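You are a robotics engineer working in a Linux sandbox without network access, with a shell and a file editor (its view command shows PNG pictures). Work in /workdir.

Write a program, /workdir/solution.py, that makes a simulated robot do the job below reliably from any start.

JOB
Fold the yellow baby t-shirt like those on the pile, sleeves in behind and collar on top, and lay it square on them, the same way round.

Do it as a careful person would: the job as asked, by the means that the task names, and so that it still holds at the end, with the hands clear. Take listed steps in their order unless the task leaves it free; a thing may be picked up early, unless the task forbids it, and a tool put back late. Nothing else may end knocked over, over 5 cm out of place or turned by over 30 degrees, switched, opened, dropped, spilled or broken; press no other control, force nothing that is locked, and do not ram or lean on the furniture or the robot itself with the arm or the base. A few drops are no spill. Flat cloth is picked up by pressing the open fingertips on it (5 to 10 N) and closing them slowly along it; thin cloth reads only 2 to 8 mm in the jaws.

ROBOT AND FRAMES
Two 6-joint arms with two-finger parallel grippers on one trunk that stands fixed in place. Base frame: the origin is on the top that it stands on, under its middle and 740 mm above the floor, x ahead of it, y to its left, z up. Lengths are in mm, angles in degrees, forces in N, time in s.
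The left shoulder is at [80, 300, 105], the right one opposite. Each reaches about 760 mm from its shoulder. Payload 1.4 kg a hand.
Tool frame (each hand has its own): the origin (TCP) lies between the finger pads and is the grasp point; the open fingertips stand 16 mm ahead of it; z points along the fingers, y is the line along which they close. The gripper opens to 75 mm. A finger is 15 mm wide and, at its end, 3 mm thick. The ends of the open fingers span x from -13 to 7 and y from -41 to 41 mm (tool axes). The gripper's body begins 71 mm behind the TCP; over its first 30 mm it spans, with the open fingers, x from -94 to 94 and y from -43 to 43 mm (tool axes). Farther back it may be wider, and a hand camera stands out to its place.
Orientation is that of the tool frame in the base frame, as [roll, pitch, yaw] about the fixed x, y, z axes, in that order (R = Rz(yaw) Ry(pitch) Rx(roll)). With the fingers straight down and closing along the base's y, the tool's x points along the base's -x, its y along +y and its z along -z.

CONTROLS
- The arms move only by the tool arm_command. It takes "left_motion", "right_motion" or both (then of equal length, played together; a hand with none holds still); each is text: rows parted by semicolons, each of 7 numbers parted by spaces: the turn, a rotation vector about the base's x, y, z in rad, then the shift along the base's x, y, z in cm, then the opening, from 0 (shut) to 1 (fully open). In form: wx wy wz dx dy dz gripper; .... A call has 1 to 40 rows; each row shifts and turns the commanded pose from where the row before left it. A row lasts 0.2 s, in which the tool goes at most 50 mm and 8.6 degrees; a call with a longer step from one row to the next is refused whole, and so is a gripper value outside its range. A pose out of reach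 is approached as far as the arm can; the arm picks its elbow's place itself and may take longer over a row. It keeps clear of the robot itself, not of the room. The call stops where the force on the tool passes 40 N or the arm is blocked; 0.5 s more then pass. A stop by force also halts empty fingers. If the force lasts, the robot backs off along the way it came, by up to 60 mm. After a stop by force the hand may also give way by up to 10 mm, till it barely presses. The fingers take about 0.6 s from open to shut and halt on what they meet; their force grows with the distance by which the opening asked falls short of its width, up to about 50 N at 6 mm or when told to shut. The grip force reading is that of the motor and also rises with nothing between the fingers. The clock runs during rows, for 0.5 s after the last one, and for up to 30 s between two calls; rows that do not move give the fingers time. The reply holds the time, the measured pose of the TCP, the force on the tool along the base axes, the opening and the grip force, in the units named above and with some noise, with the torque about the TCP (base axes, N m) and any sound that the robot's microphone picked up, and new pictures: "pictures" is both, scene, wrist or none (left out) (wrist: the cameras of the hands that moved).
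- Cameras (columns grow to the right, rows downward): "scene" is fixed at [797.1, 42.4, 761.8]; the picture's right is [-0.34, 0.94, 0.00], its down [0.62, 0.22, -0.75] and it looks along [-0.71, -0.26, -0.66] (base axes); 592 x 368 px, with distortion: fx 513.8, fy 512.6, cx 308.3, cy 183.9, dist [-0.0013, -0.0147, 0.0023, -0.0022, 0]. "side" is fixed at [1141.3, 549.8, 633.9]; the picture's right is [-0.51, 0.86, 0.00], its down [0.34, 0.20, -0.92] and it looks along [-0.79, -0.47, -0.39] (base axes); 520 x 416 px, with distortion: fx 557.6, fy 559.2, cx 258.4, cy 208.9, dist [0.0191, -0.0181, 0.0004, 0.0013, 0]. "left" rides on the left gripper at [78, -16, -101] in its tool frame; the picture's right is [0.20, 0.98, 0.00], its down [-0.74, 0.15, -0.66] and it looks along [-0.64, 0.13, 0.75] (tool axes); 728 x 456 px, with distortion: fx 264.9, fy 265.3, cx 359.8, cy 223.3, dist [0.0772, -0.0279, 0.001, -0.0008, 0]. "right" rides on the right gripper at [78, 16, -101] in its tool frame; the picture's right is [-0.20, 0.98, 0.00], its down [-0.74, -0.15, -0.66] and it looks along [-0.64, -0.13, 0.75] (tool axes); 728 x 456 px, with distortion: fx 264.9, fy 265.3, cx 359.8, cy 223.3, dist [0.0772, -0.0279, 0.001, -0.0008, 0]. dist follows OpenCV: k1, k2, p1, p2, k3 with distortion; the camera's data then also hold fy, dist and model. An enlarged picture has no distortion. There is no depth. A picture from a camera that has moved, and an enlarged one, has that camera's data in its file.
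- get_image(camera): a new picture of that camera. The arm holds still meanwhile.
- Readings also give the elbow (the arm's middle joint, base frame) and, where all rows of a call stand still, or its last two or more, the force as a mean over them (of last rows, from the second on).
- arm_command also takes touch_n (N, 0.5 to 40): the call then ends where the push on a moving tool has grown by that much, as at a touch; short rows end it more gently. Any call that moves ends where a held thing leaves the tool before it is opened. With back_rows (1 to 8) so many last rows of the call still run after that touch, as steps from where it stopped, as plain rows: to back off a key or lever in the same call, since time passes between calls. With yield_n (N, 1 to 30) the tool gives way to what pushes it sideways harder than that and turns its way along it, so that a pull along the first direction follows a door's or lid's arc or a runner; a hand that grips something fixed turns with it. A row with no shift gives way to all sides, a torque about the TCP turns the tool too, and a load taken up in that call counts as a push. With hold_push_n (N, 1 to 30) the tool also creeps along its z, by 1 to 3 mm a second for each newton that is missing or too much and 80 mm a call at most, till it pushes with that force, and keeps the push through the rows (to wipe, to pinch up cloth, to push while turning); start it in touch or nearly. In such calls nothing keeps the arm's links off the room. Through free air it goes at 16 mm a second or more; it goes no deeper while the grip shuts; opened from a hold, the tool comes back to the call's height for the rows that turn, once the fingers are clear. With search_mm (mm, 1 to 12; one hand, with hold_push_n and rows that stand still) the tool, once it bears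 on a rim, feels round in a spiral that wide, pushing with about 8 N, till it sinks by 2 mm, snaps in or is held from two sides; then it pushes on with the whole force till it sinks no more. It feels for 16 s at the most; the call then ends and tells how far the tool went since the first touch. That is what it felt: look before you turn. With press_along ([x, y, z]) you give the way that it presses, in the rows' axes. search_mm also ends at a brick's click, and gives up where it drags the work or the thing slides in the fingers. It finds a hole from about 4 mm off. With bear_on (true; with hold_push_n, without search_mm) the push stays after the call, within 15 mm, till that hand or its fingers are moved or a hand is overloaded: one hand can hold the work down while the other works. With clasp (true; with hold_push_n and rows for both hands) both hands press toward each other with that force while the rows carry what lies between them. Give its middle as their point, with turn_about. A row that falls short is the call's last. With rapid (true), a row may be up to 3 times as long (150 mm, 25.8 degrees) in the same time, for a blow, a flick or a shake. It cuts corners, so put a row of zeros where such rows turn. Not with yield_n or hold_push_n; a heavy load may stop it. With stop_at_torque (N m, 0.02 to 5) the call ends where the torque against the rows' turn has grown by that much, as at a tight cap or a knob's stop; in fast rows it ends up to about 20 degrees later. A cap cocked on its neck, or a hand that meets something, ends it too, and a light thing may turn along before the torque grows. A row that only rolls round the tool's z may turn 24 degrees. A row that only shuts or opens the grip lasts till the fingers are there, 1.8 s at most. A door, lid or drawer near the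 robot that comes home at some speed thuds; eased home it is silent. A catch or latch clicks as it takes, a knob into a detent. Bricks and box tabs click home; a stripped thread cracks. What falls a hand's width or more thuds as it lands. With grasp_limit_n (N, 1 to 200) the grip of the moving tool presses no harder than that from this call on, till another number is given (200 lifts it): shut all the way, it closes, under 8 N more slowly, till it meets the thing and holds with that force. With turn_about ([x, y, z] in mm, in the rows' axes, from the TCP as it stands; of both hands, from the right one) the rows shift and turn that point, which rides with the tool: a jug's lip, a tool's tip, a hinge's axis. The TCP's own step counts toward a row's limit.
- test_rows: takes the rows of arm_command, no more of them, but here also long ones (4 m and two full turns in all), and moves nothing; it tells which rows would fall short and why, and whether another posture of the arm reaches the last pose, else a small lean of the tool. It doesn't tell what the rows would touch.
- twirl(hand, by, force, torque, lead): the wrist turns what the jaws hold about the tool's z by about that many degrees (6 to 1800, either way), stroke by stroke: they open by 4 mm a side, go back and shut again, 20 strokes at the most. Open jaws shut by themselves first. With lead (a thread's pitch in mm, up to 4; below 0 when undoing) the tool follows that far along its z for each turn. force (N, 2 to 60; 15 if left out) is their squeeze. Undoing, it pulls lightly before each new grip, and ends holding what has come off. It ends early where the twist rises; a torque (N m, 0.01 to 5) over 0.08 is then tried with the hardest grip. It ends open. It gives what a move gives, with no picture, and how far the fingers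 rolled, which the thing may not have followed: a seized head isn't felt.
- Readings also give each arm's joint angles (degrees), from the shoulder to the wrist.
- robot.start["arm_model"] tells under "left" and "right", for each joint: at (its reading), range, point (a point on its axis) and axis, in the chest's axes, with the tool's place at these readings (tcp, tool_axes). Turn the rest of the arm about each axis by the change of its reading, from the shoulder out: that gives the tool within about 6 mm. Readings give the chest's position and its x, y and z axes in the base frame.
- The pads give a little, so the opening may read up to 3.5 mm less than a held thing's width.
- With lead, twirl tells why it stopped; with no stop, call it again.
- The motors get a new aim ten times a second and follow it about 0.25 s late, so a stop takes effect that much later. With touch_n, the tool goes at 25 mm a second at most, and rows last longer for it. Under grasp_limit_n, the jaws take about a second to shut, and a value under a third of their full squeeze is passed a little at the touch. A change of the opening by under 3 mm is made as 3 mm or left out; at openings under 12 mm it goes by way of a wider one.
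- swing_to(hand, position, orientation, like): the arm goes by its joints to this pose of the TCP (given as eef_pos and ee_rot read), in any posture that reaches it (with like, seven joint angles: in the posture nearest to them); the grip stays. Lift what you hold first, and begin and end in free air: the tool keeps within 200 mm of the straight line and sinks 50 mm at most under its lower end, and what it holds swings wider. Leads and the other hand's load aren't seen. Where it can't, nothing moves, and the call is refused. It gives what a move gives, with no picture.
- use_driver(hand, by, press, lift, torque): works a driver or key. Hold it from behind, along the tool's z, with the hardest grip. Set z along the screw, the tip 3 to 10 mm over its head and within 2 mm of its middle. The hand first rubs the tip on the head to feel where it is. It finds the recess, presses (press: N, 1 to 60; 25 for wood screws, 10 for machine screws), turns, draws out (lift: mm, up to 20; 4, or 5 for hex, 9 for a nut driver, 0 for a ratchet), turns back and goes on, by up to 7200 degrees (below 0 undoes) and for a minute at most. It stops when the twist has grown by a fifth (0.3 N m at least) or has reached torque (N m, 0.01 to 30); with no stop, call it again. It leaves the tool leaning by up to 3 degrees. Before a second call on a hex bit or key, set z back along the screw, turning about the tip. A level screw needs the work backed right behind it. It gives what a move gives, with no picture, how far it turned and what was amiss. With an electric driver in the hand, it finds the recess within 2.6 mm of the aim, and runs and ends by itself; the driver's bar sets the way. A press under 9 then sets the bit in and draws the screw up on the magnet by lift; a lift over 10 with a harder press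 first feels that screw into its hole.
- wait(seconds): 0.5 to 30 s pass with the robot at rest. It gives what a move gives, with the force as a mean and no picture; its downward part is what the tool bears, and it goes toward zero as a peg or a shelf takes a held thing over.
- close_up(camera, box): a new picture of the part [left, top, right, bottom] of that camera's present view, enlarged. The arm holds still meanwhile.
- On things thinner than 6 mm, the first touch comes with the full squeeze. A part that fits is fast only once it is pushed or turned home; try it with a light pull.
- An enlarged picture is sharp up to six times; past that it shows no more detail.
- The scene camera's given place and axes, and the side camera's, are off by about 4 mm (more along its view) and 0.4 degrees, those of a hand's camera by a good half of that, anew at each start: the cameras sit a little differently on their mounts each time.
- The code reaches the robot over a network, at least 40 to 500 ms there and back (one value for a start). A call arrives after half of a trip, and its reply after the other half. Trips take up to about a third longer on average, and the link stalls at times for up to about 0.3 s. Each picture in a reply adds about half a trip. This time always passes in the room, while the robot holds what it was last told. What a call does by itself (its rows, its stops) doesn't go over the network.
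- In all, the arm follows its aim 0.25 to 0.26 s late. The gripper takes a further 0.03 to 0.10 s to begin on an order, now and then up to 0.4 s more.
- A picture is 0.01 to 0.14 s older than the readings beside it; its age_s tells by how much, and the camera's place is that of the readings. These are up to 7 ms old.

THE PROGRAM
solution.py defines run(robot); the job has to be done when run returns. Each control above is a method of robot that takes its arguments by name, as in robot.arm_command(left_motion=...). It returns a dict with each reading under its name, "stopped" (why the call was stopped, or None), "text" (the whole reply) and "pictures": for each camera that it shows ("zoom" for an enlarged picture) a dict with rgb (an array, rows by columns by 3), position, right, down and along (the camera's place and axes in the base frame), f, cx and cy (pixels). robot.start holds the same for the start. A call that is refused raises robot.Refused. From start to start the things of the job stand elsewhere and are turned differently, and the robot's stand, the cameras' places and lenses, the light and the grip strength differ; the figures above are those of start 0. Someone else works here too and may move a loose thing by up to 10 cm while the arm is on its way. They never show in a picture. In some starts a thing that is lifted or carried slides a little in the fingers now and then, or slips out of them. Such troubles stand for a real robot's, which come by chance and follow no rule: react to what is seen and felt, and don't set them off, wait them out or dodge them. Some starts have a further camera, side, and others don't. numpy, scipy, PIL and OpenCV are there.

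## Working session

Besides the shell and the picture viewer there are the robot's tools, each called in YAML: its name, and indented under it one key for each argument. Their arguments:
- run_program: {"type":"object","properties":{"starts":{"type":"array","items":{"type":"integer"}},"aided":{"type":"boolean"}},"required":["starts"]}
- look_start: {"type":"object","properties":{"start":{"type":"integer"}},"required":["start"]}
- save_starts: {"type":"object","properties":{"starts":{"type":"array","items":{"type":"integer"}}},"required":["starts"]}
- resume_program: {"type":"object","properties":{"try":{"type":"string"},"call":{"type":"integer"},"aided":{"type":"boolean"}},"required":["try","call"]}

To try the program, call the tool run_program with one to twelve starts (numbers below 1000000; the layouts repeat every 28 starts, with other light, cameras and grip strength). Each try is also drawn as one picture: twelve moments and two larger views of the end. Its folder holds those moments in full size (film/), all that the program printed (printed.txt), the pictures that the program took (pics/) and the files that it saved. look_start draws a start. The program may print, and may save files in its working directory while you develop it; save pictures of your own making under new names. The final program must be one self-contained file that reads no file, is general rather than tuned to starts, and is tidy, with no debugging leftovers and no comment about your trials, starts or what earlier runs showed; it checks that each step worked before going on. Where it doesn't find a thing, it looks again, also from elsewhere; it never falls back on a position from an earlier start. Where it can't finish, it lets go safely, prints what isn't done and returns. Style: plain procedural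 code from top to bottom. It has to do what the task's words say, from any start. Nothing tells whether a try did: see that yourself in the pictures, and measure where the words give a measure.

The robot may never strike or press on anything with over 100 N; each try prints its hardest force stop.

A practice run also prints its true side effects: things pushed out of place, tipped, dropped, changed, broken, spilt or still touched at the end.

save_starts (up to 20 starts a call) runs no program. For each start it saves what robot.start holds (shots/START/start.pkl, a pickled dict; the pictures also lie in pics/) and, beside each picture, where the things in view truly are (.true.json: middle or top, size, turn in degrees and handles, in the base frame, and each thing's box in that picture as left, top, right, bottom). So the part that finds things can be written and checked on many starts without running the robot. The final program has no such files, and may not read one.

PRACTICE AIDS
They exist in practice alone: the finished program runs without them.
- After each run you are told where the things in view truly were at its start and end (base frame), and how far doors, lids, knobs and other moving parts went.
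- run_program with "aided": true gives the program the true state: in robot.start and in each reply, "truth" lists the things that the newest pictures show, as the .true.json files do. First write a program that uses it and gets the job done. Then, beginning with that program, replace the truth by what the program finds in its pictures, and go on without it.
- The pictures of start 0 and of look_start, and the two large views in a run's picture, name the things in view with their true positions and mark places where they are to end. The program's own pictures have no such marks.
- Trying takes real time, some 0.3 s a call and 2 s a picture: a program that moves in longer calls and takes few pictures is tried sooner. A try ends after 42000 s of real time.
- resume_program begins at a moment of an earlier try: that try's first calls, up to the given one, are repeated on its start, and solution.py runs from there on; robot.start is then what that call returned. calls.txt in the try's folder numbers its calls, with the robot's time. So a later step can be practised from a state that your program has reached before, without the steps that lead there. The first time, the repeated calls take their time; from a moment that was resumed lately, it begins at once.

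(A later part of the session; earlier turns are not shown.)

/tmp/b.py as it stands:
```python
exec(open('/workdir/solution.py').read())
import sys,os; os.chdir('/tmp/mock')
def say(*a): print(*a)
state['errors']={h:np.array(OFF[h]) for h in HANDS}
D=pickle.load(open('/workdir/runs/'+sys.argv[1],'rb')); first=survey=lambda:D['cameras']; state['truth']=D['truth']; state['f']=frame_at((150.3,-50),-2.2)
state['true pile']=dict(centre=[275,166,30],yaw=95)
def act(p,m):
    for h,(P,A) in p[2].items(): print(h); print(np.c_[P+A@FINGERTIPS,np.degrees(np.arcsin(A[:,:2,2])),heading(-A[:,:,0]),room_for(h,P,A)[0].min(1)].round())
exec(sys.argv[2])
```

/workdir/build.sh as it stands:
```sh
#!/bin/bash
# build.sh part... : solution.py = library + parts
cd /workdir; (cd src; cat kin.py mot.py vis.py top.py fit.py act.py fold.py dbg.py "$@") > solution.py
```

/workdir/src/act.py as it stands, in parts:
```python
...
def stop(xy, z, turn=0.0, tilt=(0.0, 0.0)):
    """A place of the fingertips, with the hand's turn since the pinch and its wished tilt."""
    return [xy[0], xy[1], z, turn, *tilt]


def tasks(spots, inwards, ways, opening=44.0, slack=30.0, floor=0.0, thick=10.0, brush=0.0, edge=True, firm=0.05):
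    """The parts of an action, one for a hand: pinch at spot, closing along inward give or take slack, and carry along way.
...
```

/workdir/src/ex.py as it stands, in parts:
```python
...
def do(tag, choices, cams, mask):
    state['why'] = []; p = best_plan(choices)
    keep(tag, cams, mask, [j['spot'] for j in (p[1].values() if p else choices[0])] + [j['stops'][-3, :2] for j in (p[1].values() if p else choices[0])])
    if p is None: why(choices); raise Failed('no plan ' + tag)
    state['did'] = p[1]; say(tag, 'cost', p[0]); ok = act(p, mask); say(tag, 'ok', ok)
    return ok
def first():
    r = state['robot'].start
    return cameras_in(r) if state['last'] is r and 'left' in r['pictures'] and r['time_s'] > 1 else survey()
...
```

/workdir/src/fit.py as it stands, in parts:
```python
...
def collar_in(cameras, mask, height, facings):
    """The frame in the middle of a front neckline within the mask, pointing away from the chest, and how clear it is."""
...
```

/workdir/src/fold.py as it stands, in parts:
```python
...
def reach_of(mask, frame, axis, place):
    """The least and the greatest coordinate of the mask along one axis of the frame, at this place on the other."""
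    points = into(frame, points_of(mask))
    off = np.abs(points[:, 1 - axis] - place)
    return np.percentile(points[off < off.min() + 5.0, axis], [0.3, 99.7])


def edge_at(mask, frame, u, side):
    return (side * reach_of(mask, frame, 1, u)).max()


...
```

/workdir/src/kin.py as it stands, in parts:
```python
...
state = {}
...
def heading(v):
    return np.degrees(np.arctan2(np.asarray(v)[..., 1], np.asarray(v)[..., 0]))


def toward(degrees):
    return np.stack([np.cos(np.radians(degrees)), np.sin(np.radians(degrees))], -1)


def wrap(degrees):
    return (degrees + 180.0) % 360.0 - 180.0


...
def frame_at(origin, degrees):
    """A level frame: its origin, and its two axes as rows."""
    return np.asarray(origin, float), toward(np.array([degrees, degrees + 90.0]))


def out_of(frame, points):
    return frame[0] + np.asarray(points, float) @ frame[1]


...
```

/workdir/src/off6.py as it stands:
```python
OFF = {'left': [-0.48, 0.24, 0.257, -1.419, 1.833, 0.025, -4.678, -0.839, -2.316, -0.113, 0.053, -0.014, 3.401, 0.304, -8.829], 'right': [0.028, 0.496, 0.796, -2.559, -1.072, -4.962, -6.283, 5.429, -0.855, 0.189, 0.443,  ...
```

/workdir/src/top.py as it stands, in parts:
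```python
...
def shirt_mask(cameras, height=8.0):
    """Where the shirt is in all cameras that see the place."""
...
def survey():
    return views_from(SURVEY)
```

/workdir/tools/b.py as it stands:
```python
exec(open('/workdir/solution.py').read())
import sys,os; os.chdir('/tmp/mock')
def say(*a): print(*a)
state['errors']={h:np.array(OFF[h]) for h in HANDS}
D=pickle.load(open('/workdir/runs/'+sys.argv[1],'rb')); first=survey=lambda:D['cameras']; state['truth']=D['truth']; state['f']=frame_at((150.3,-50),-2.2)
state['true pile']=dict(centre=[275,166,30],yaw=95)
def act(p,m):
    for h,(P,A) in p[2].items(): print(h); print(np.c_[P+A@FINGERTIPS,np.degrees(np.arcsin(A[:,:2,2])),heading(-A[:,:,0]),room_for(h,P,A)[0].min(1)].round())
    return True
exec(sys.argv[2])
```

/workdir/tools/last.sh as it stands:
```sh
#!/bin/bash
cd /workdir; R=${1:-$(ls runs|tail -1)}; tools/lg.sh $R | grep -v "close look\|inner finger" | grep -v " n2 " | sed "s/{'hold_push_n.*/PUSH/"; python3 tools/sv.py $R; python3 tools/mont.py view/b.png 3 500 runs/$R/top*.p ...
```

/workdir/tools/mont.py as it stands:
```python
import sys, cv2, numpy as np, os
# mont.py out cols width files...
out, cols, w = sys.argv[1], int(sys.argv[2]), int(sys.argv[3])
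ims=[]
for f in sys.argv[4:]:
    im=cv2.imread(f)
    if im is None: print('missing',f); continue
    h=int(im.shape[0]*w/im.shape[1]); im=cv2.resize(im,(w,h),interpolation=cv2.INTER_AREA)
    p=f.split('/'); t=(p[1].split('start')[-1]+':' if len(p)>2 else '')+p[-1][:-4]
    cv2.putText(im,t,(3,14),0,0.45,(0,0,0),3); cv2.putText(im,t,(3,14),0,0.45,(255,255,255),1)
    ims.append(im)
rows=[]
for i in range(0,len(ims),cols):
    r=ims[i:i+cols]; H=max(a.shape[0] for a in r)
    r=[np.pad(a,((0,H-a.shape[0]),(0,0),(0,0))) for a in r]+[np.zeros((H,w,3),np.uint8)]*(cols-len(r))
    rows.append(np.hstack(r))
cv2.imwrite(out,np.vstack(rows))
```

```bash
cd /workdir; grep -n "27[0-9]\.\|28[0-9]\." runs/043_start6/calls.txt; cat tools/piles.json | head -c 2500; echo; cat tools/sv.py tools/lg.sh; cat old/v4/e11.py old/v4/fold.py
```

```text
99:99 271.3 s arm_command
100:100 276.1 s arm_command
101:101 285.1 s arm_command
102:102 286.5 s arm_command
103:103 287.6 s arm_command
[[0, 265, 149, 90], [1, 275, 183, 97], [2, 259, 213, 91], [3, 320, 184, 92], [4, 232, 225, 95], [5, 239, 199, 91], [6, 275, 166, 95], [7, 125, -557, -89], [8, 270, 173, 87], [9, 288, 192, 90], [10, 223, 217, 90], [11, 244, 263, 98], [12, 224, 141, 90], [13, 300, 166, 94], [14, 186, -504, -82], [15, 287, 167, 95], [16, 300, 190, 89], [17, 270, 141, 95], [18, 275, 144, 87], [19, 139, -537, -86], [20, 302, 163, 85], [21, 306, 208, 90], [22, 279, 180, 96], [23], [24, 276, 258, 96], [25, 237, 199, 90], [26, 328, 161, 92], [27, 252, 256, 95]]
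"""sv.py run: side views cropped about the cloth, held wrist views, top views"""
import sys,glob,cv2,numpy as np
d='/workdir/runs/'+sys.argv[1]; T=[]
for f in sorted(glob.glob(d+'/pics/*_zoom.png')+sorted(glob.glob(d+'/pics/*_side.png'))[-1:])+[d+'/pics/'+n+'.png' for n in sys.argv[2:]]:
    im=cv2.imread(f); g=im.astype(float)+1
    if 'side' in f or 'scene' in f:
        m=(g[...,1]>1.9*g[...,0])&(g[...,2]>1.05*g[...,1])&(g[...,2]>70); y,x=np.median(np.argwhere(m),0).astype(int); x=np.clip(x,120,im.shape[1]-120); y=np.clip(y,90,im.shape[0]-90); im=im[y-90:y+90,x-120:x+120]
    elif 'zoom' not in f: im=im[40:400,120:600]
    T.append(cv2.resize(im,(480,360),interpolation=cv2.INTER_CUBIC))
for f in sorted(glob.glob(d+'/top*.png'))[-1:]: T.append(cv2.resize(cv2.imread(f)[60:480,:560],(480,360)))
while len(T)%3: T.append(0*T[0])
cv2.imwrite('/workdir/view/a.png',np.vstack([np.hstack(T[i:i+3]) for i in range(0,len(T),3)]))
#!/bin/bash
sed -e 's/real[0-9]* //' -e "s/{'rapid': True}//" -e "s/{'hold_push_n': [0-9.]*}/PUSH/" -e "s/'own_corners': //" -e 's/  */ /g' -e 's/\[ /[/g' /workdir/runs/$1/log.txt | cut -c1-${2:-190}

def edge(mask, frame, u, side):
    q = into(frame, points_of(mask)); return side * (side * q[np.abs(q[:, 0] - u) < 5, 1]).max()
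def ends(mask, frame, v):
    q = into(frame, points_of(mask)); u = q[np.abs(q[:, 1] - v) < 5, 0]; return u.min(), u.max()
def do(tag, choices, cams, mask):
    p = best_plan(choices)
    keep(tag, cams, mask, [j['spot'] for j in (p[1] if p else choices[0]).values()] + [j['way'][-3, :2] for j in (p[1] if p else choices[0]).values()])
    if p is None: why(choices); raise Failed('no plan ' + tag)
    state['did'] = p[1]; say(tag, 'cost', p[0]); ok = act(p, mask); say(tag, 'ok', ok)
    return ok
def hem_spots(mask):
    c = np.array(state['truth']['own_corners'])[:2, :2]; a = heading(c[1] - c[0]) + 90
    f = frame_at(c.mean(0), a if toward(a) @ (points_of(mask).mean(0) - c.mean(0)) > 0 else a + 180); spots = []
    for side in (1, -1):
        v = edge(mask, f, 22, side) - 22 * side; spots.append(out_of(f, (ends(mask, f, v)[0] + 22, v)))
    return spots, f[1][0]
def turn_hem():
    cams = survey(); mask = shirt_mask(cams); cs, w = hem_spots(mask); cs.sort(key=lambda c: -c[1]); jobs = {}
    mid = (cs[0] + cs[1]) / 2; a0 = heading(cs[0] - cs[1]); a1 = 180.0
    for h, p in zip(HANDS, cs):
        S = lambda c, t, z, tilt=(0, 0): stop(np.array(c) + SIDE[h] * 100 * toward(a0 + (a1 - a0) * t), z, (a1 - a0) * t, tilt)
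        way = [S(mid, 0, 80), S((mid + (290, -130)) / 2, 0.1, 200), S((290, -130), 0.35, 320), S((290, -130), 0.7, 335), S((290, -150), 1, 335), S((290, -150), 1, 290), S((290, -130), 1, 180), S((290, -80), 1, 80, (0, -10)), S((290, -30), 1, 25, (0, -20)), S((290, 10), 1, 8, (0, -30))]
        jobs[h] = task(p, w + unit(mid - p), way, slack=50.0, brush=10.0)
    return do('turn', [jobs], cams, mask)
def hem_spread(x0, yc):
    cams = survey(); mask = shirt_mask(cams); cs, w = hem_spots(mask); cs.sort(key=lambda c: -c[0]); jobs = {}
    mid = (cs[0] + cs[1]) / 2; a0 = heading(cs[0] - cs[1]); a1 = 90.0
    for h, p in zip(HANDS, cs):
        S = lambda c, t, z, tilt=0: stop(np.array(c) + SIDE[h] * 100 * toward(a0 + (a1 - a0) * t), z, (a1 - a0) * t, (tilt, 0))
        way = [S(mid, 0, 80), S((mid + (290, yc)) / 2, 0.05, 200), S((300, yc), 0.3, 320), S((330, yc), 0.7, 340), S((x0 + 250, yc), 1, 345), S((x0 + 330, yc), 1, 340), S((x0 + 330, yc), 1, 345), S((x0 + 310, yc), 1, 290),
               S((x0 + 250, yc), 1, 220), S((x0 + 180, yc), 1, 150), S((x0 + 110, yc), 1, 80, 10), S((x0 + 60, yc), 1, 30, 20), S((x0 + 22, yc), 1, 8, 30)]
        jobs[h] = task(p, w + unit(mid - p), way, slack=50.0, brush=10.0)
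    return do('hem', [jobs], cams, mask)
def side_fold(side, pull):
    cams = survey(); mask = shirt_mask(cams); U, V = OUTLINE.T; firm = (U > 30) & (np.abs(V) < 125)
    if side > 0:
        lie = fitted_lies(mask)[0][1]; state['f'] = frame_at(out_of(frame_at(lie[:2], lie[2]), -MIDDLE), lie[2])
    else: firm &= V < 45
    f, miss = refitted(state['f'], mask, OUTLINE[firm]); w = side * f[1][1]; q = into(f, points_of(mask))
    say('frame', f[0], heading(f[1][0]), 'miss', np.percentile(miss, [10, 50, 90]), 'edges', [[int(edge(mask, f, u, s)) for u in (25, 100, 170, 240, 290)] for s in (1, -1)], 'hem', [int(ends(mask, f, v)[0]) for v in (-90, -40, 20)])
    up = q[q[:, 0] > 170]; tip = up[up[:, 1] * side > (up[:, 1] * side).max() - 30].mean(0); u0 = ends(mask, f, side * 95)[0] + 26
    S = lambda u, a, z, t=0: stop(out_of(f, (u, side * (a + pull))), z, 0, w * t); e = side * edge(mask, f, tip[0], side) - 22; c = 85; d = e - c
    hem = [S(u0, 94, 25), S(u0, 84, 40), S(u0, 70, 54), S(u0, 54, 50, 10), S(u0, 44, 36, 25), S(u0, 54, 14, 35)]
    cuff = [S(tip[0], e - 4, 25), S(tip[0], e - 22, 50), S(tip[0], c + 10, d + 15), S(tip[0] + 2, c - 0.45 * d, 0.85 * d + 13, 10), S(tip[0] + 4, c - d + 8, 45, 25), S(tip[0] + 4, c - d + 6, 20, 35)]
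    parts = [task(out_of(f, (u, edge(mask, f, u, side) - side * 22)), -w, way) for u, way in ((u0, hem), (tip[0], cuff))]
    ok = do('side', [dict(zip(HANDS, parts)), dict(zip(HANDS, parts[::-1]))], cams, mask)
    state['f'] = (f[0] + w * pull * ok, f[1]); return ok
def half_fold(slide):
    cams = survey(); mask = shirt_mask(cams); f = state['f']; jobs = {}; q = into(f, points_of(mask)); top = q[:, 0].max()
    say('top', top, 'edges', [[int(edge(mask, f, u, s)) for u in (25, 100, 170, 240, 290)] for s in (1, -1)])
    mids = [(edge(mask, f, u, 1) + edge(mask, f, u, -1)) / 2 for u in (q[:, 0].min() + 25, top - 60)]
    for h in HANDS:
        v = mids[0] + SIDE[h] * 52; u = ends(mask, f, v - SIDE[h] * 12)[0]; a = u + 24; b = top - slide - 46; r = (top - 46 - a) / 2; c = b - r
        S = lambda x, z, t, tilt: stop(out_of(f, (x, v + (mids[1] - mids[0]) * t)), z, 0, -f[1][0] * tilt)
        way = [S(a + 5, 60, 0, 0), S(a + 0.25 * (c - a), 0.85 * r, 0.3, 0), S(c, 0.92 * r, 0.6, 5), S(c + 0.55 * r, 0.72 * r, 0.9, 15), S(c + 0.88 * r, 0.42 * r, 1, 25), S(b, 24, 1, 35)]
        jobs[h] = task(out_of(f, (a, v)), f[1][0], way, 48.0, thick=18.0)
    return do('half', [jobs], cams, mask)
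def transfer():
    cams = survey(); mask = shirt_mask(cams, 18.0); f = state['f']; q = into(f, points_of(mask)); top = q[:, 0].max(); mid = (edge(mask, f, top - 55, 1) + edge(mask, f, top - 55, -1)) / 2
    if np.ptp(q[:, 0]) > 200: raise Failed('long')
    t = state['true pile']; P = frame_at(t['centre'][:2], t['yaw'] - 90); T = wrap(t['yaw'] - 90 - heading(f[1][0])); u = ends(mask, f, mid)[1]
    A = lambda a, z: stop(out_of(f, (u - a, mid)), z); B = lambda a, z, t=0: stop(out_of(P, (a, 0)), z, T, P[1][0] * t)
    way = [A(40, 60), A(75, 130), A(120, 205), B(95, 205), B(90, 175), B(50, 160), B(10, 130, 15), B(-25, 95, 35), B(-48, 62, 50)]
    job = task(out_of(f, (u - 36, mid)), -f[1][0], way, 60.0, 15.0, thick=28.0)
    return do('transfer', [{h: job} for h in HANDS], cams, mask)
def run(robot):
    begin(robot); note(robot.start); state['push'] = 9.0
    state['errors'] = {h: np.array(OFF[h]) for h in HANDS}
    try:
        for step, *args in [(side_fold, 1, 80.0), (side_fold, -1, 0.0), (half_fold, 40.0), (transfer,)]:
            state['peek'] = step is transfer
            if not (step(*args) or step(*args) or step(*args)): raise Failed('slip')
    except Failed as e: print(e)
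    cams = survey(); keep('end', cams, shirt_mask(cams)); truth('side'); truth('scene')
    print('real', int(time.time() - T0))


# ---------------------------------------------------------------- the actions on the shirt

def either_way(parts):
    return [dict(zip(HANDS, parts)), dict(zip(HANDS, parts[::-1]))]


def lay_choices(spots, inwards, normal, apart, hang, end, goal):
    """Lifts the edge between two spots till the shirt hangs, turns its normal to goal, and draws it down to end."""
    choices, middle = [], np.mean(spots, 0)
    for turn in (wrap(goal - normal) + np.array([0.0, -360.0, 360.0])):
        parts = []
        for spot, inward in zip(spots, inwards):
            top = end - hang * toward(goal)
            way = [(middle, 80.0, 0.0, 0.0), ((middle + top) / 2, 0.7 * hang, 0.15, 0.0), (0.3 * middle + 0.7 * top, hang + 20.0, 0.5, 0.0), (top, hang + 25.0, 1.0, 0.0), (top, hang - 5.0, 1.0, 0.0),
                   (end - 60.0 * toward(goal), 30.0, 1.0, 0.0), (end, 8.0, 1.0, 10.0)]
            parts.append(task(spot, inward, [stop(xy + apart / 2 * toward(heading(spot - middle) + share * turn), z, share * turn, -tilt * toward(goal))
                                             for xy, z, share, tilt in way], slack=50.0, brush=10.0))
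        if abs(turn) < 200.0:
            choices += either_way(parts)
    return choices


def tuck_choices(frame, side, lo=25.0, hi=285.0):
    parts, out = [], side * frame[1][1]
    for u, k, pull in ((lo, 0.8, -4.0), (hi, 1.0, 4.0)):
        way = [stop(out_of(frame, (u + pull, side * (60.0 - a * k))), 8.0 + (z - 8.0) * k, 0.0, -out * tilt)
               for a, z, tilt in ((45, 55, 0), (95, 105, 10), (95, 88, 20), (55, 60, 30), (18, 33, 40), (-4, 12, 40))]
        parts.append(task(out_of(frame, (u, side * 60.0)), -out, way))
    return either_way(parts)


def z_choices(frame, pile, u=280.0):
    """pile: origin in the pile's middle, first axis toward its collar."""
    parts, turn = [], wrap(heading(pile[1][0]) - heading(frame[1][0]))
    for side in (1.0, -1.0):
        start, top = out_of(frame, (u, 0.0)), out_of(pile, (55.0, 0.0))
        way = [stop(xy + side * 58.0 * toward(heading(frame[1][1]) + share * turn), z, share * turn) for xy, z, share in (
            (out_of(frame, (u - 45.0, 0.0)), 55.0, 0.0), (out_of(frame, (u - 180.0, 0.0)), 250.0, 0.0), (out_of(frame, (u - 180.0, 0.0)), 330.0, 0.3), (top, 345.0, 1.0))]
        way += [stop(out_of(pile, (a, side * 58.0)), z, turn, -tilt * pile[1][0]) for a, z, tilt in ((55, 310, 0), (-20, 255, 0), (-90, 185, 0), (-55, 145, 0), (10, 100, 0), (55, 64, 10))]
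        parts.append(task(out_of(frame, (u, side * 58.0)), -side * frame[1][1], way, 50.0, 40.0, thick=25.0))
    return either_way(parts)
```

```bash
cd /workdir; cat > src/e21.py <<'EOF'

def halving(mask, frame, pile, u=-172.0, a0=105.0):
    ways, turn = [], wrap(heading(pile[1][0]) - heading(frame[1][0]))
    lo, hi = reach_of(mask, frame, 1, u); mid = out_of(frame, (u, (lo + hi) / 2)); half = (hi - lo) / 2 - 20
    for side in (1.0, -1.0):
        way = [stop(xy + side * half * toward(heading(frame[1][1]) + share * turn), z, share * turn) for xy, z, share in (
            (mid, 100.0, 0.0), (mid, 200.0, 0.0), (out_of(pile, (a0, 0.0)), 235.0, 1.0))]
        ways.append(way + [stop(out_of(pile, (a, side * half)), z, turn, tilt * pile[1][0]) for a, z, tilt in ((a0 - 40, 190, 0), (0, 130, 10), (-50, 90, 20), (-78, 66, 30))])
    spots = out_of(frame, [(u, hi - 30.0), (u, lo + 30.0)])
    return [tasks(spots, [-frame[1][1], frame[1][1]], ways, 54.0, 15.0, thick=25.0)]
def fitf(cams, mask, done):
    f, s = collar_in(cams, mask, 6 if done == 0 else 12, (165, 180, 195)); f = frame_at(f[0], state['hd']); lo, hi = reach_of(mask, f, 1, -280)
    state['hd'] = heading(f[0] - out_of(f, (-280, hi - 70 if done == 1 else (lo + hi) / 2))); f = frame_at(f[0], state['hd'])
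    say('frame', f[0], round(state['hd'], 1), round(s, 2), 'edges', [[int(edge_at(mask, f, u, s)) for u in (-295, -220, -150, -80, -30)] for s in (1, -1)], 'ends', *[reach_of(mask, f, 0, v) for v in (60, 0, -60)])
    return f
def z(cams):
    mask = shirt_mask(cams); f = fitf(cams, mask, 2); state['peek'] = (7, 4, 2)
    return do('u', halving(mask, f, frame_at((291, 194), 182)), cams, mask)
def steps():
    state['hd'] = 178
    z(first()) or z(survey())
EOF
./build.sh off6.py ex.py e21.py; mkdir -p /tmp/mock; time python3 tools/b.py 043_start6/top03_z.pkl 'steps()'
```

```text
frame [136. -53.] 179.2 1.15 edges [[62, 71, 72, 75, 76], [64, 66, 69, 77, 75]] ends [-337.9   -5.9] [-329.3   -5. ] [-330.2   -4.2]
KEPT 1 u area 46969 {'top_z': 29.0, 'own_corners': [[468, -76, 2], [469, -33, 2], [210, -17, 7], [216, -52, 1]], 'lies_open': 0.51, 'neck': [140, -48, 2]}
u cost 33.57707193976786
right
[[ 303. -125.   92.   -4.    3.  -10.    8.]
 [ 303. -125.   41.   -4.    3.  -10.   19.]
 [ 303. -125.    2.   -4.    3.  -10.   28.]
 [ 307. -108.  101.   -2.    8.  -11.   11.]
 [ 307. -108.  202.   10.   18.  -12.    6.]
 [ 267.  -25.  213.    9.   20.   -8.    7.]
 [ 228.   57.  225.    7.   24.   -5.    8.]
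 [ 188.  140.  237.    4.   28.   -2.    6.]
 [ 228.  141.  191.   -0.   30.    1.   16.]
 [ 293.  144.  132.   -6.   33.    3.   18.]
 [ 343.  145.   93.  -11.   38.    6.   12.]
 [ 371.  146.   69.  -12.   46.    7.   16.]
 [ 377.  146.   79.  -11.   47.    7.   14.]
 [ 401.  147.  124.   -8.   50.    4.    6.]]
left
[[307.  10.  94.  15.  -1.   3.  19.]
 [307.  10.  43.  15.  -1.   3.  31.]
 [307.  10.   4.  15.  -1.   3.  28.]
 [309.  -7. 103.  16.  -6.   4.  22.]
 [309.  -7. 204.  21.  -9.   6.   6.]
 [267.  76. 216.  27. -11.   9.  12.]
 [226. 158. 229.  33. -12.  13.  11.]
 [184. 241. 242.  41. -13.  17.   5.]
 [224. 242. 194.  24. -15.  11.   6.]
 [289. 244. 132.   7. -17.   5.  11.]
 [339. 246.  91.  -2. -18.   4.  11.]
 [367. 247.  67.  -2. -19.   5.  14.]
 [373. 247.  77.  -1. -19.   5.  12.]
 [397. 248. 122.   3. -19.   7.   6.]]
u ok True
real	0m1.785s
user	0m2.730s
sys	0m0.250s
```

resume_program:
  try: "043_start6"
  call: 100
  aided: true

```text
start 6: the program ran to its end; ended at 299 s after 14 calls; force stops 0; side effects: none; picture: runs/044_start6/film.png
truly, at the start (base frame, mm): baby t-shirt middle [324.0, -192.0, 28.0], its own corners (two of the hem, then the upper outer ends) [[347.0, -171.0, 1.0], [314.0, -150.0, 1.0], [268.0, -218.0, 1.0], [384.0, -113.0, 24.0]], the middle of its top edge [387.0, -243.0, 8.0], 25% lying open; folded baby t-shirt middle [275.0, 166.0, 30.0], turned 95.0 degrees; folded baby t-shirt middle [279.0, 164.0, 10.0], turned 92.0 degrees
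truly, at the end (base frame, mm): baby t-shirt middle [302.0, 189.0, 56.0], its own corners (two of the hem, then the upper outer ends) [[264.0, 120.0, 44.0], [262.0, 281.0, 42.0], [226.0, 226.0, 42.0], [255.0, 171.0, 41.0]], the middle of its top edge [198.0, 174.0, 38.0], 34% lying open
real 663
```

```bash
cd /workdir; tools/last.sh
```

```text
frame [136. -53.] 179.2 1.15 edges [[62, 71, 72, 75, 76], [64, 66, 70, 77, 75]] ends [-337.9 -5.8] [-329.3 -4.8] [-330.2 -4.2]
KEPT 1 u area 47021 {'top_z': 29.0, [[468, -76, 2], [469, -33, 2], [210, -17, 7], [216, -52, 1]], 'lies_open': 0.51, 'neck': [140, -48, 2]}
u cost 33.77546752748073
 t280.3 n10 l [301 10 96] lag[6 0 -3] F[1 0 2] w53.9 | r [302 -122 94] lag[1 -3 -2] F[-1 0 1] w54.2 
 t286.0 n9 r [303 -103 -4] lag[8 2 -5] F[-2 -7 8] w3.7 | l [308 -11 0] lag[5 -5 -5] F[-4 9 10] w4.8 PUSH
 t288.1 n6 r [307 -107 198] lag[0 -2 4] F[0 1 -2] w3.5 | l [305 -9 203] lag[3 2 1] F[-2 2 -3] w4.3 the right forearm leant on something, up to 19 N
TRUTH {[[330, -127, 81], [332, 9, 73], [305, -21, 78], [288, -72, 94]], 'neck': [243, -56, 72]}
 t290.8 n6 r [186 143 240] lag[2 -4 -3] F[-2 -4 -3] w3.5 | l [183 241 242] lag[1 0 0] F[1 -1 1] w4.3 
TRUTH {[[206, 129, 113], [207, 279, 117], [186, 237, 106], [161, 174, 129]], 'neck': [126, 179, 102]}
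 t292.7 n5 r [290 141 129] lag[2 2 2] F[-4 -3 -3] w3.5 | l [281 242 129] lag[8 3 2] F[-2 0 -2] w4.3 
TRUTH {[[254, 121, 45], [257, 288, 24], [217, 231, 44], [255, 173, 41]], 'neck': [194, 177, 22]}
 t295.6 n9 r [401 149 123] lag[0 -2 1] F[-6 -2 -1] w23.7 | l [396 249 119] lag[1 0 3] F[-2 -1 -2] w24.3 
u ok True
 t298.1 n9 l [342 13 433] lag[2 -1 1] F[2 0 3] w0.0 | r [345 -154 390] lag[2 -2 0] F[1 -1 2] w0.0 
KEPT 2 end area 34602 {'top_z': 86.0, [[264, 120, 44], [262, 281, 42], [226, 226, 42], [255, 171, 41]], 'lies_open': 0.34, 'neck': [198, 174, 38]}
TRUTH {'centre': [302, 189, 56], 'top_z': 86.0, [[264, 120, 44], [262, 281, 42], [226, 226, 42], [255, 171, 41]], 'lies_open': 0.34, 'neck': [198, 174, 38]}
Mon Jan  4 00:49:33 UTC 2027
112 295.6 s arm_command
113 298.1 s arm_command
114 298.6 s get_image
```

View /workdir/view/a.png

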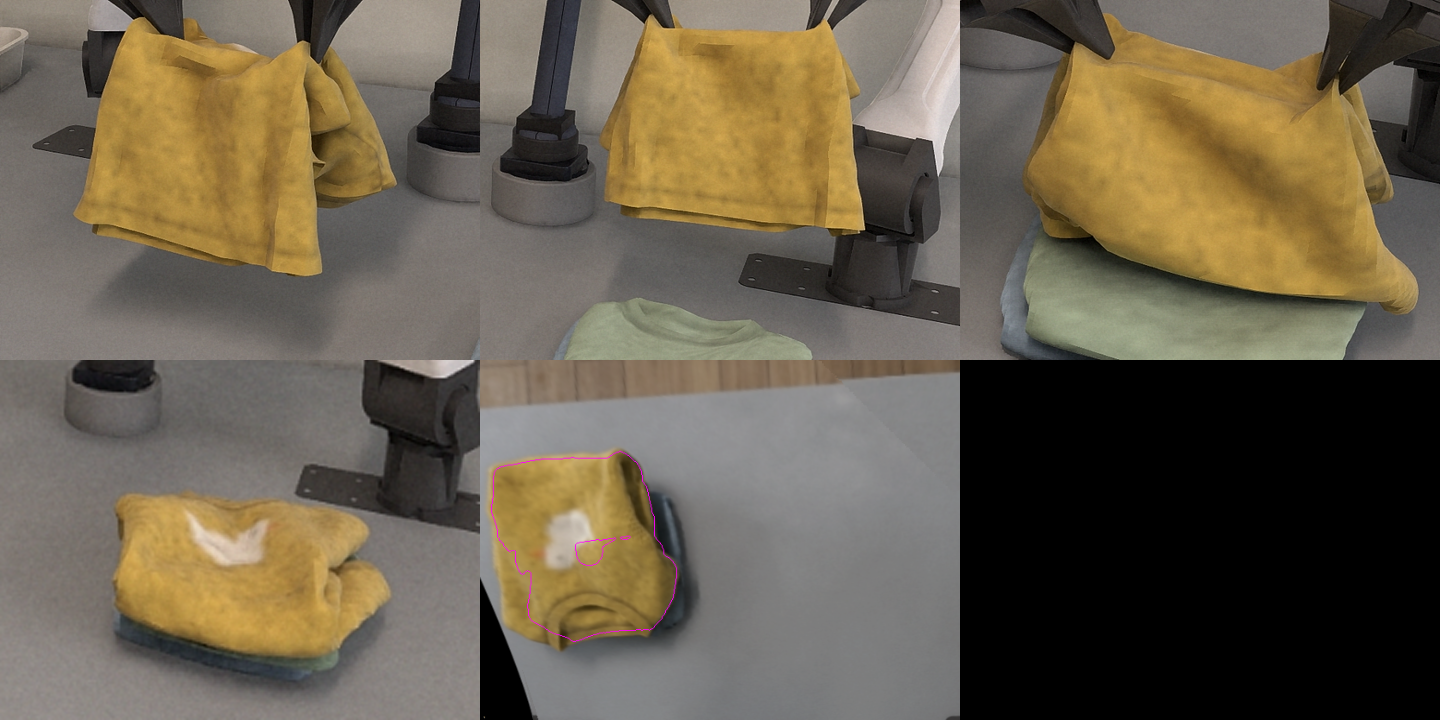

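View /workdir/runs/044_start6/film.png

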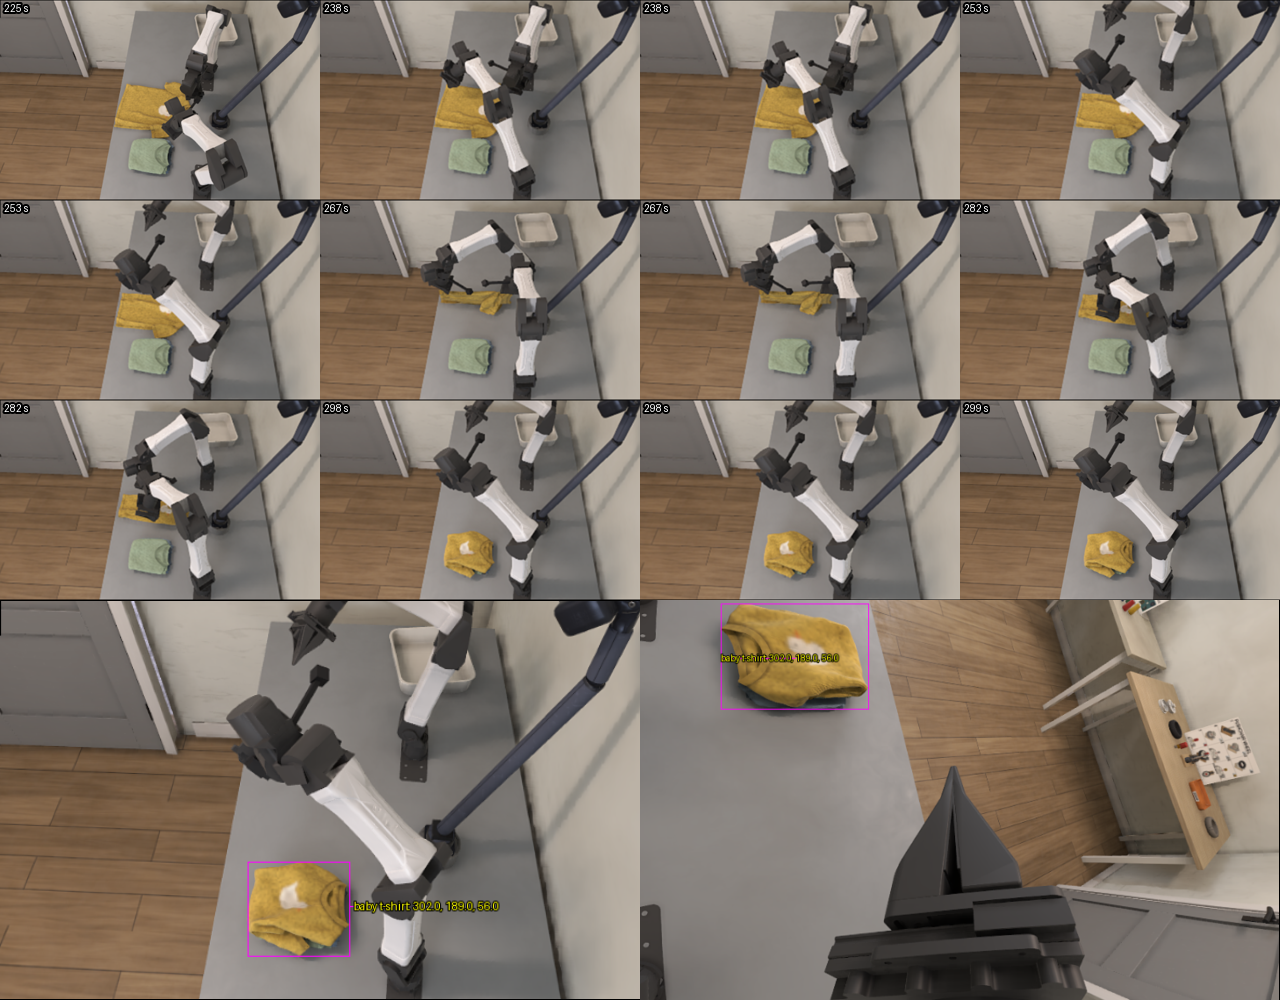

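```bash
cd /workdir; grep -h "leant" runs/*/replies.txt | sort | uniq -c; grep -l "leant" runs/*/replies.txt; grep -B22 -A3 "leant" runs/044_start6/replies.txt; ls runs/044_start6/film runs/044_start6/pics
```

```text
      2 the left forearm leant on something, up to 20 N
      1 the left forearm leant on something, up to 21 N
      1 the left forearm leant on something, up to 6 N
      1 the right forearm leant on something, up to 19 N
      1 the right forearm leant on something, up to 7 N
runs/008_start6/replies.txt
runs/013_start6/replies.txt
runs/040_start6/replies.txt
runs/044_start6/replies.txt
chest position: [-0.1, -0.2, 105.1]
chest axes: [[1.0, 0.0, 0.0], [0.0, 1.0, 0.0], [0.0, 0.0, 1.0]] 

time_s: 286.0
left_eef_pos: [301.2, -8.6, 19.2]
left_ee_rot: [-177.8, 12.3, -175.9]
left_wrist_force: [-3.5, 8.9, 9.5]
left_torque: [0.05, -0.01, -0.05]
left_width: 4.8
left_grip_force: 12.0
left_joint angles: [50.5, 26.7, 0.0, 94.8, 49.5, 98.7, 53.7]
left_elbow: [147.9, 193.1, 341.0]
right_eef_pos: [302.9, -105.0, 21.1]
right_ee_rot: [177.8, -8.8, 164.6]
right_wrist_force: [-1.8, -7.3, 7.8]
right_torque: [0.0, -0.08, 0.04]
right_width: 3.7
right_grip_force: 36.9
right_joint angles: [29.0, 23.3, 0.0, 102.7, 58.8, 82.3, 44.3]
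right_elbow: [168.9, -239.9, 348.0]
left joints allow a turn about the tool's z of: [0.0, -60.0]
right joints allow a turn about the tool's z of: [70.0, 0.0]
the left forearm leant on something, up to 20 N
chest position: [-0.1, -0.2, 105.1]
chest axes: [[1.0, 0.0, 0.0002], [0.0, 1.0, 0.0], [-0.0002, 0.0, 1.0]] 

time_s: 288.1
left_eef_pos: [296.1, -2.7, 220.4]
left_ee_rot: [-168.2, 18.2, -173.8]
left_wrist_force: [-1.6, 1.9, -3.4]
left_torque: [-0.05, -0.04, -0.02]
left_width: 4.3
left_grip_force: 9.4
left_joint angles: [50.4, 16.1, 0.0, 64.5, 79.4, 98.2, 53.3]
left_elbow: [118.9, 228.0, 359.0]
right_eef_pos: [298.1, -115.2, 220.7]
right_ee_rot: [160.3, 3.6, 163.8]
right_wrist_force: [-0.4, 1.2, -2.4]
right_torque: [-0.08, 0.01, -0.05]
right_width: 3.5
right_grip_force: 36.6
right_joint angles: [25.5, 0.8, 0.0, 84.0, 79.2, 77.7, 42.7]
right_elbow: [81.1, -290.0, 368.8]
left joints allow a turn about the tool's z of: [180.0, -60.0]
right joints allow a turn about the tool's z of: [70.0, -90.0]
the right forearm leant on something, up to 19 N
chest position: [-0.1, -0.2, 105.1]
chest axes: [[1.0, 0.0, 0.0], [0.0, 1.0, 0.0], [0.0, 0.0, 1.0]] 

runs/044_start6/film:
00_225s.png
01_238s.png
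02_238s.png
03_253s.png
04_253s.png
05_267s.png
06_267s.png
07_282s.png
08_282s.png
09_298s.png
10_298s.png
11_299s.png

runs/044_start6/pics:
138_left.json
138_left.png
138_right.json
138_right.png
139_left.json
139_left.png
139_right.json
139_right.png
145_side.json
145_side.png
146_zoom.json
146_zoom.png
148_zoom.json
148_zoom.png
150_zoom.json
150_zoom.png
152_left.json
152_left.png
152_right.json
152_right.png
154_side.json
154_side.png
```

```bash
cd /workdir; python3 - <<'EOF'
import cv2,numpy as np
a=cv2.imread('runs/044_start6/film/07_282s.png'); b=cv2.imread('runs/044_start6/pics/145_side.png'); c=cv2.imread('runs/044_start6/film/11_299s.png')
print(a.shape,b.shape)
h,w=a.shape[:2]
A=cv2.resize(a[int(h*.1):int(h*.7),int(w*.3):int(w*.7)],(700,650),interpolation=cv2.INTER_CUBIC)
B=cv2.resize(b[0:300,100:423],(700,650),interpolation=cv2.INTER_CUBIC)
C=cv2.resize(c[int(h*.6):int(h*.95),int(w*.35):int(w*.6)],(500,440),interpolation=cv2.INTER_CUBIC)
cv2.imwrite('view/a.png',np.hstack([A,B,np.pad(C,((0,210),(0,0),(0,0)))]))
EOF
```

```text
(400, 640, 3) (416, 520, 3)
```

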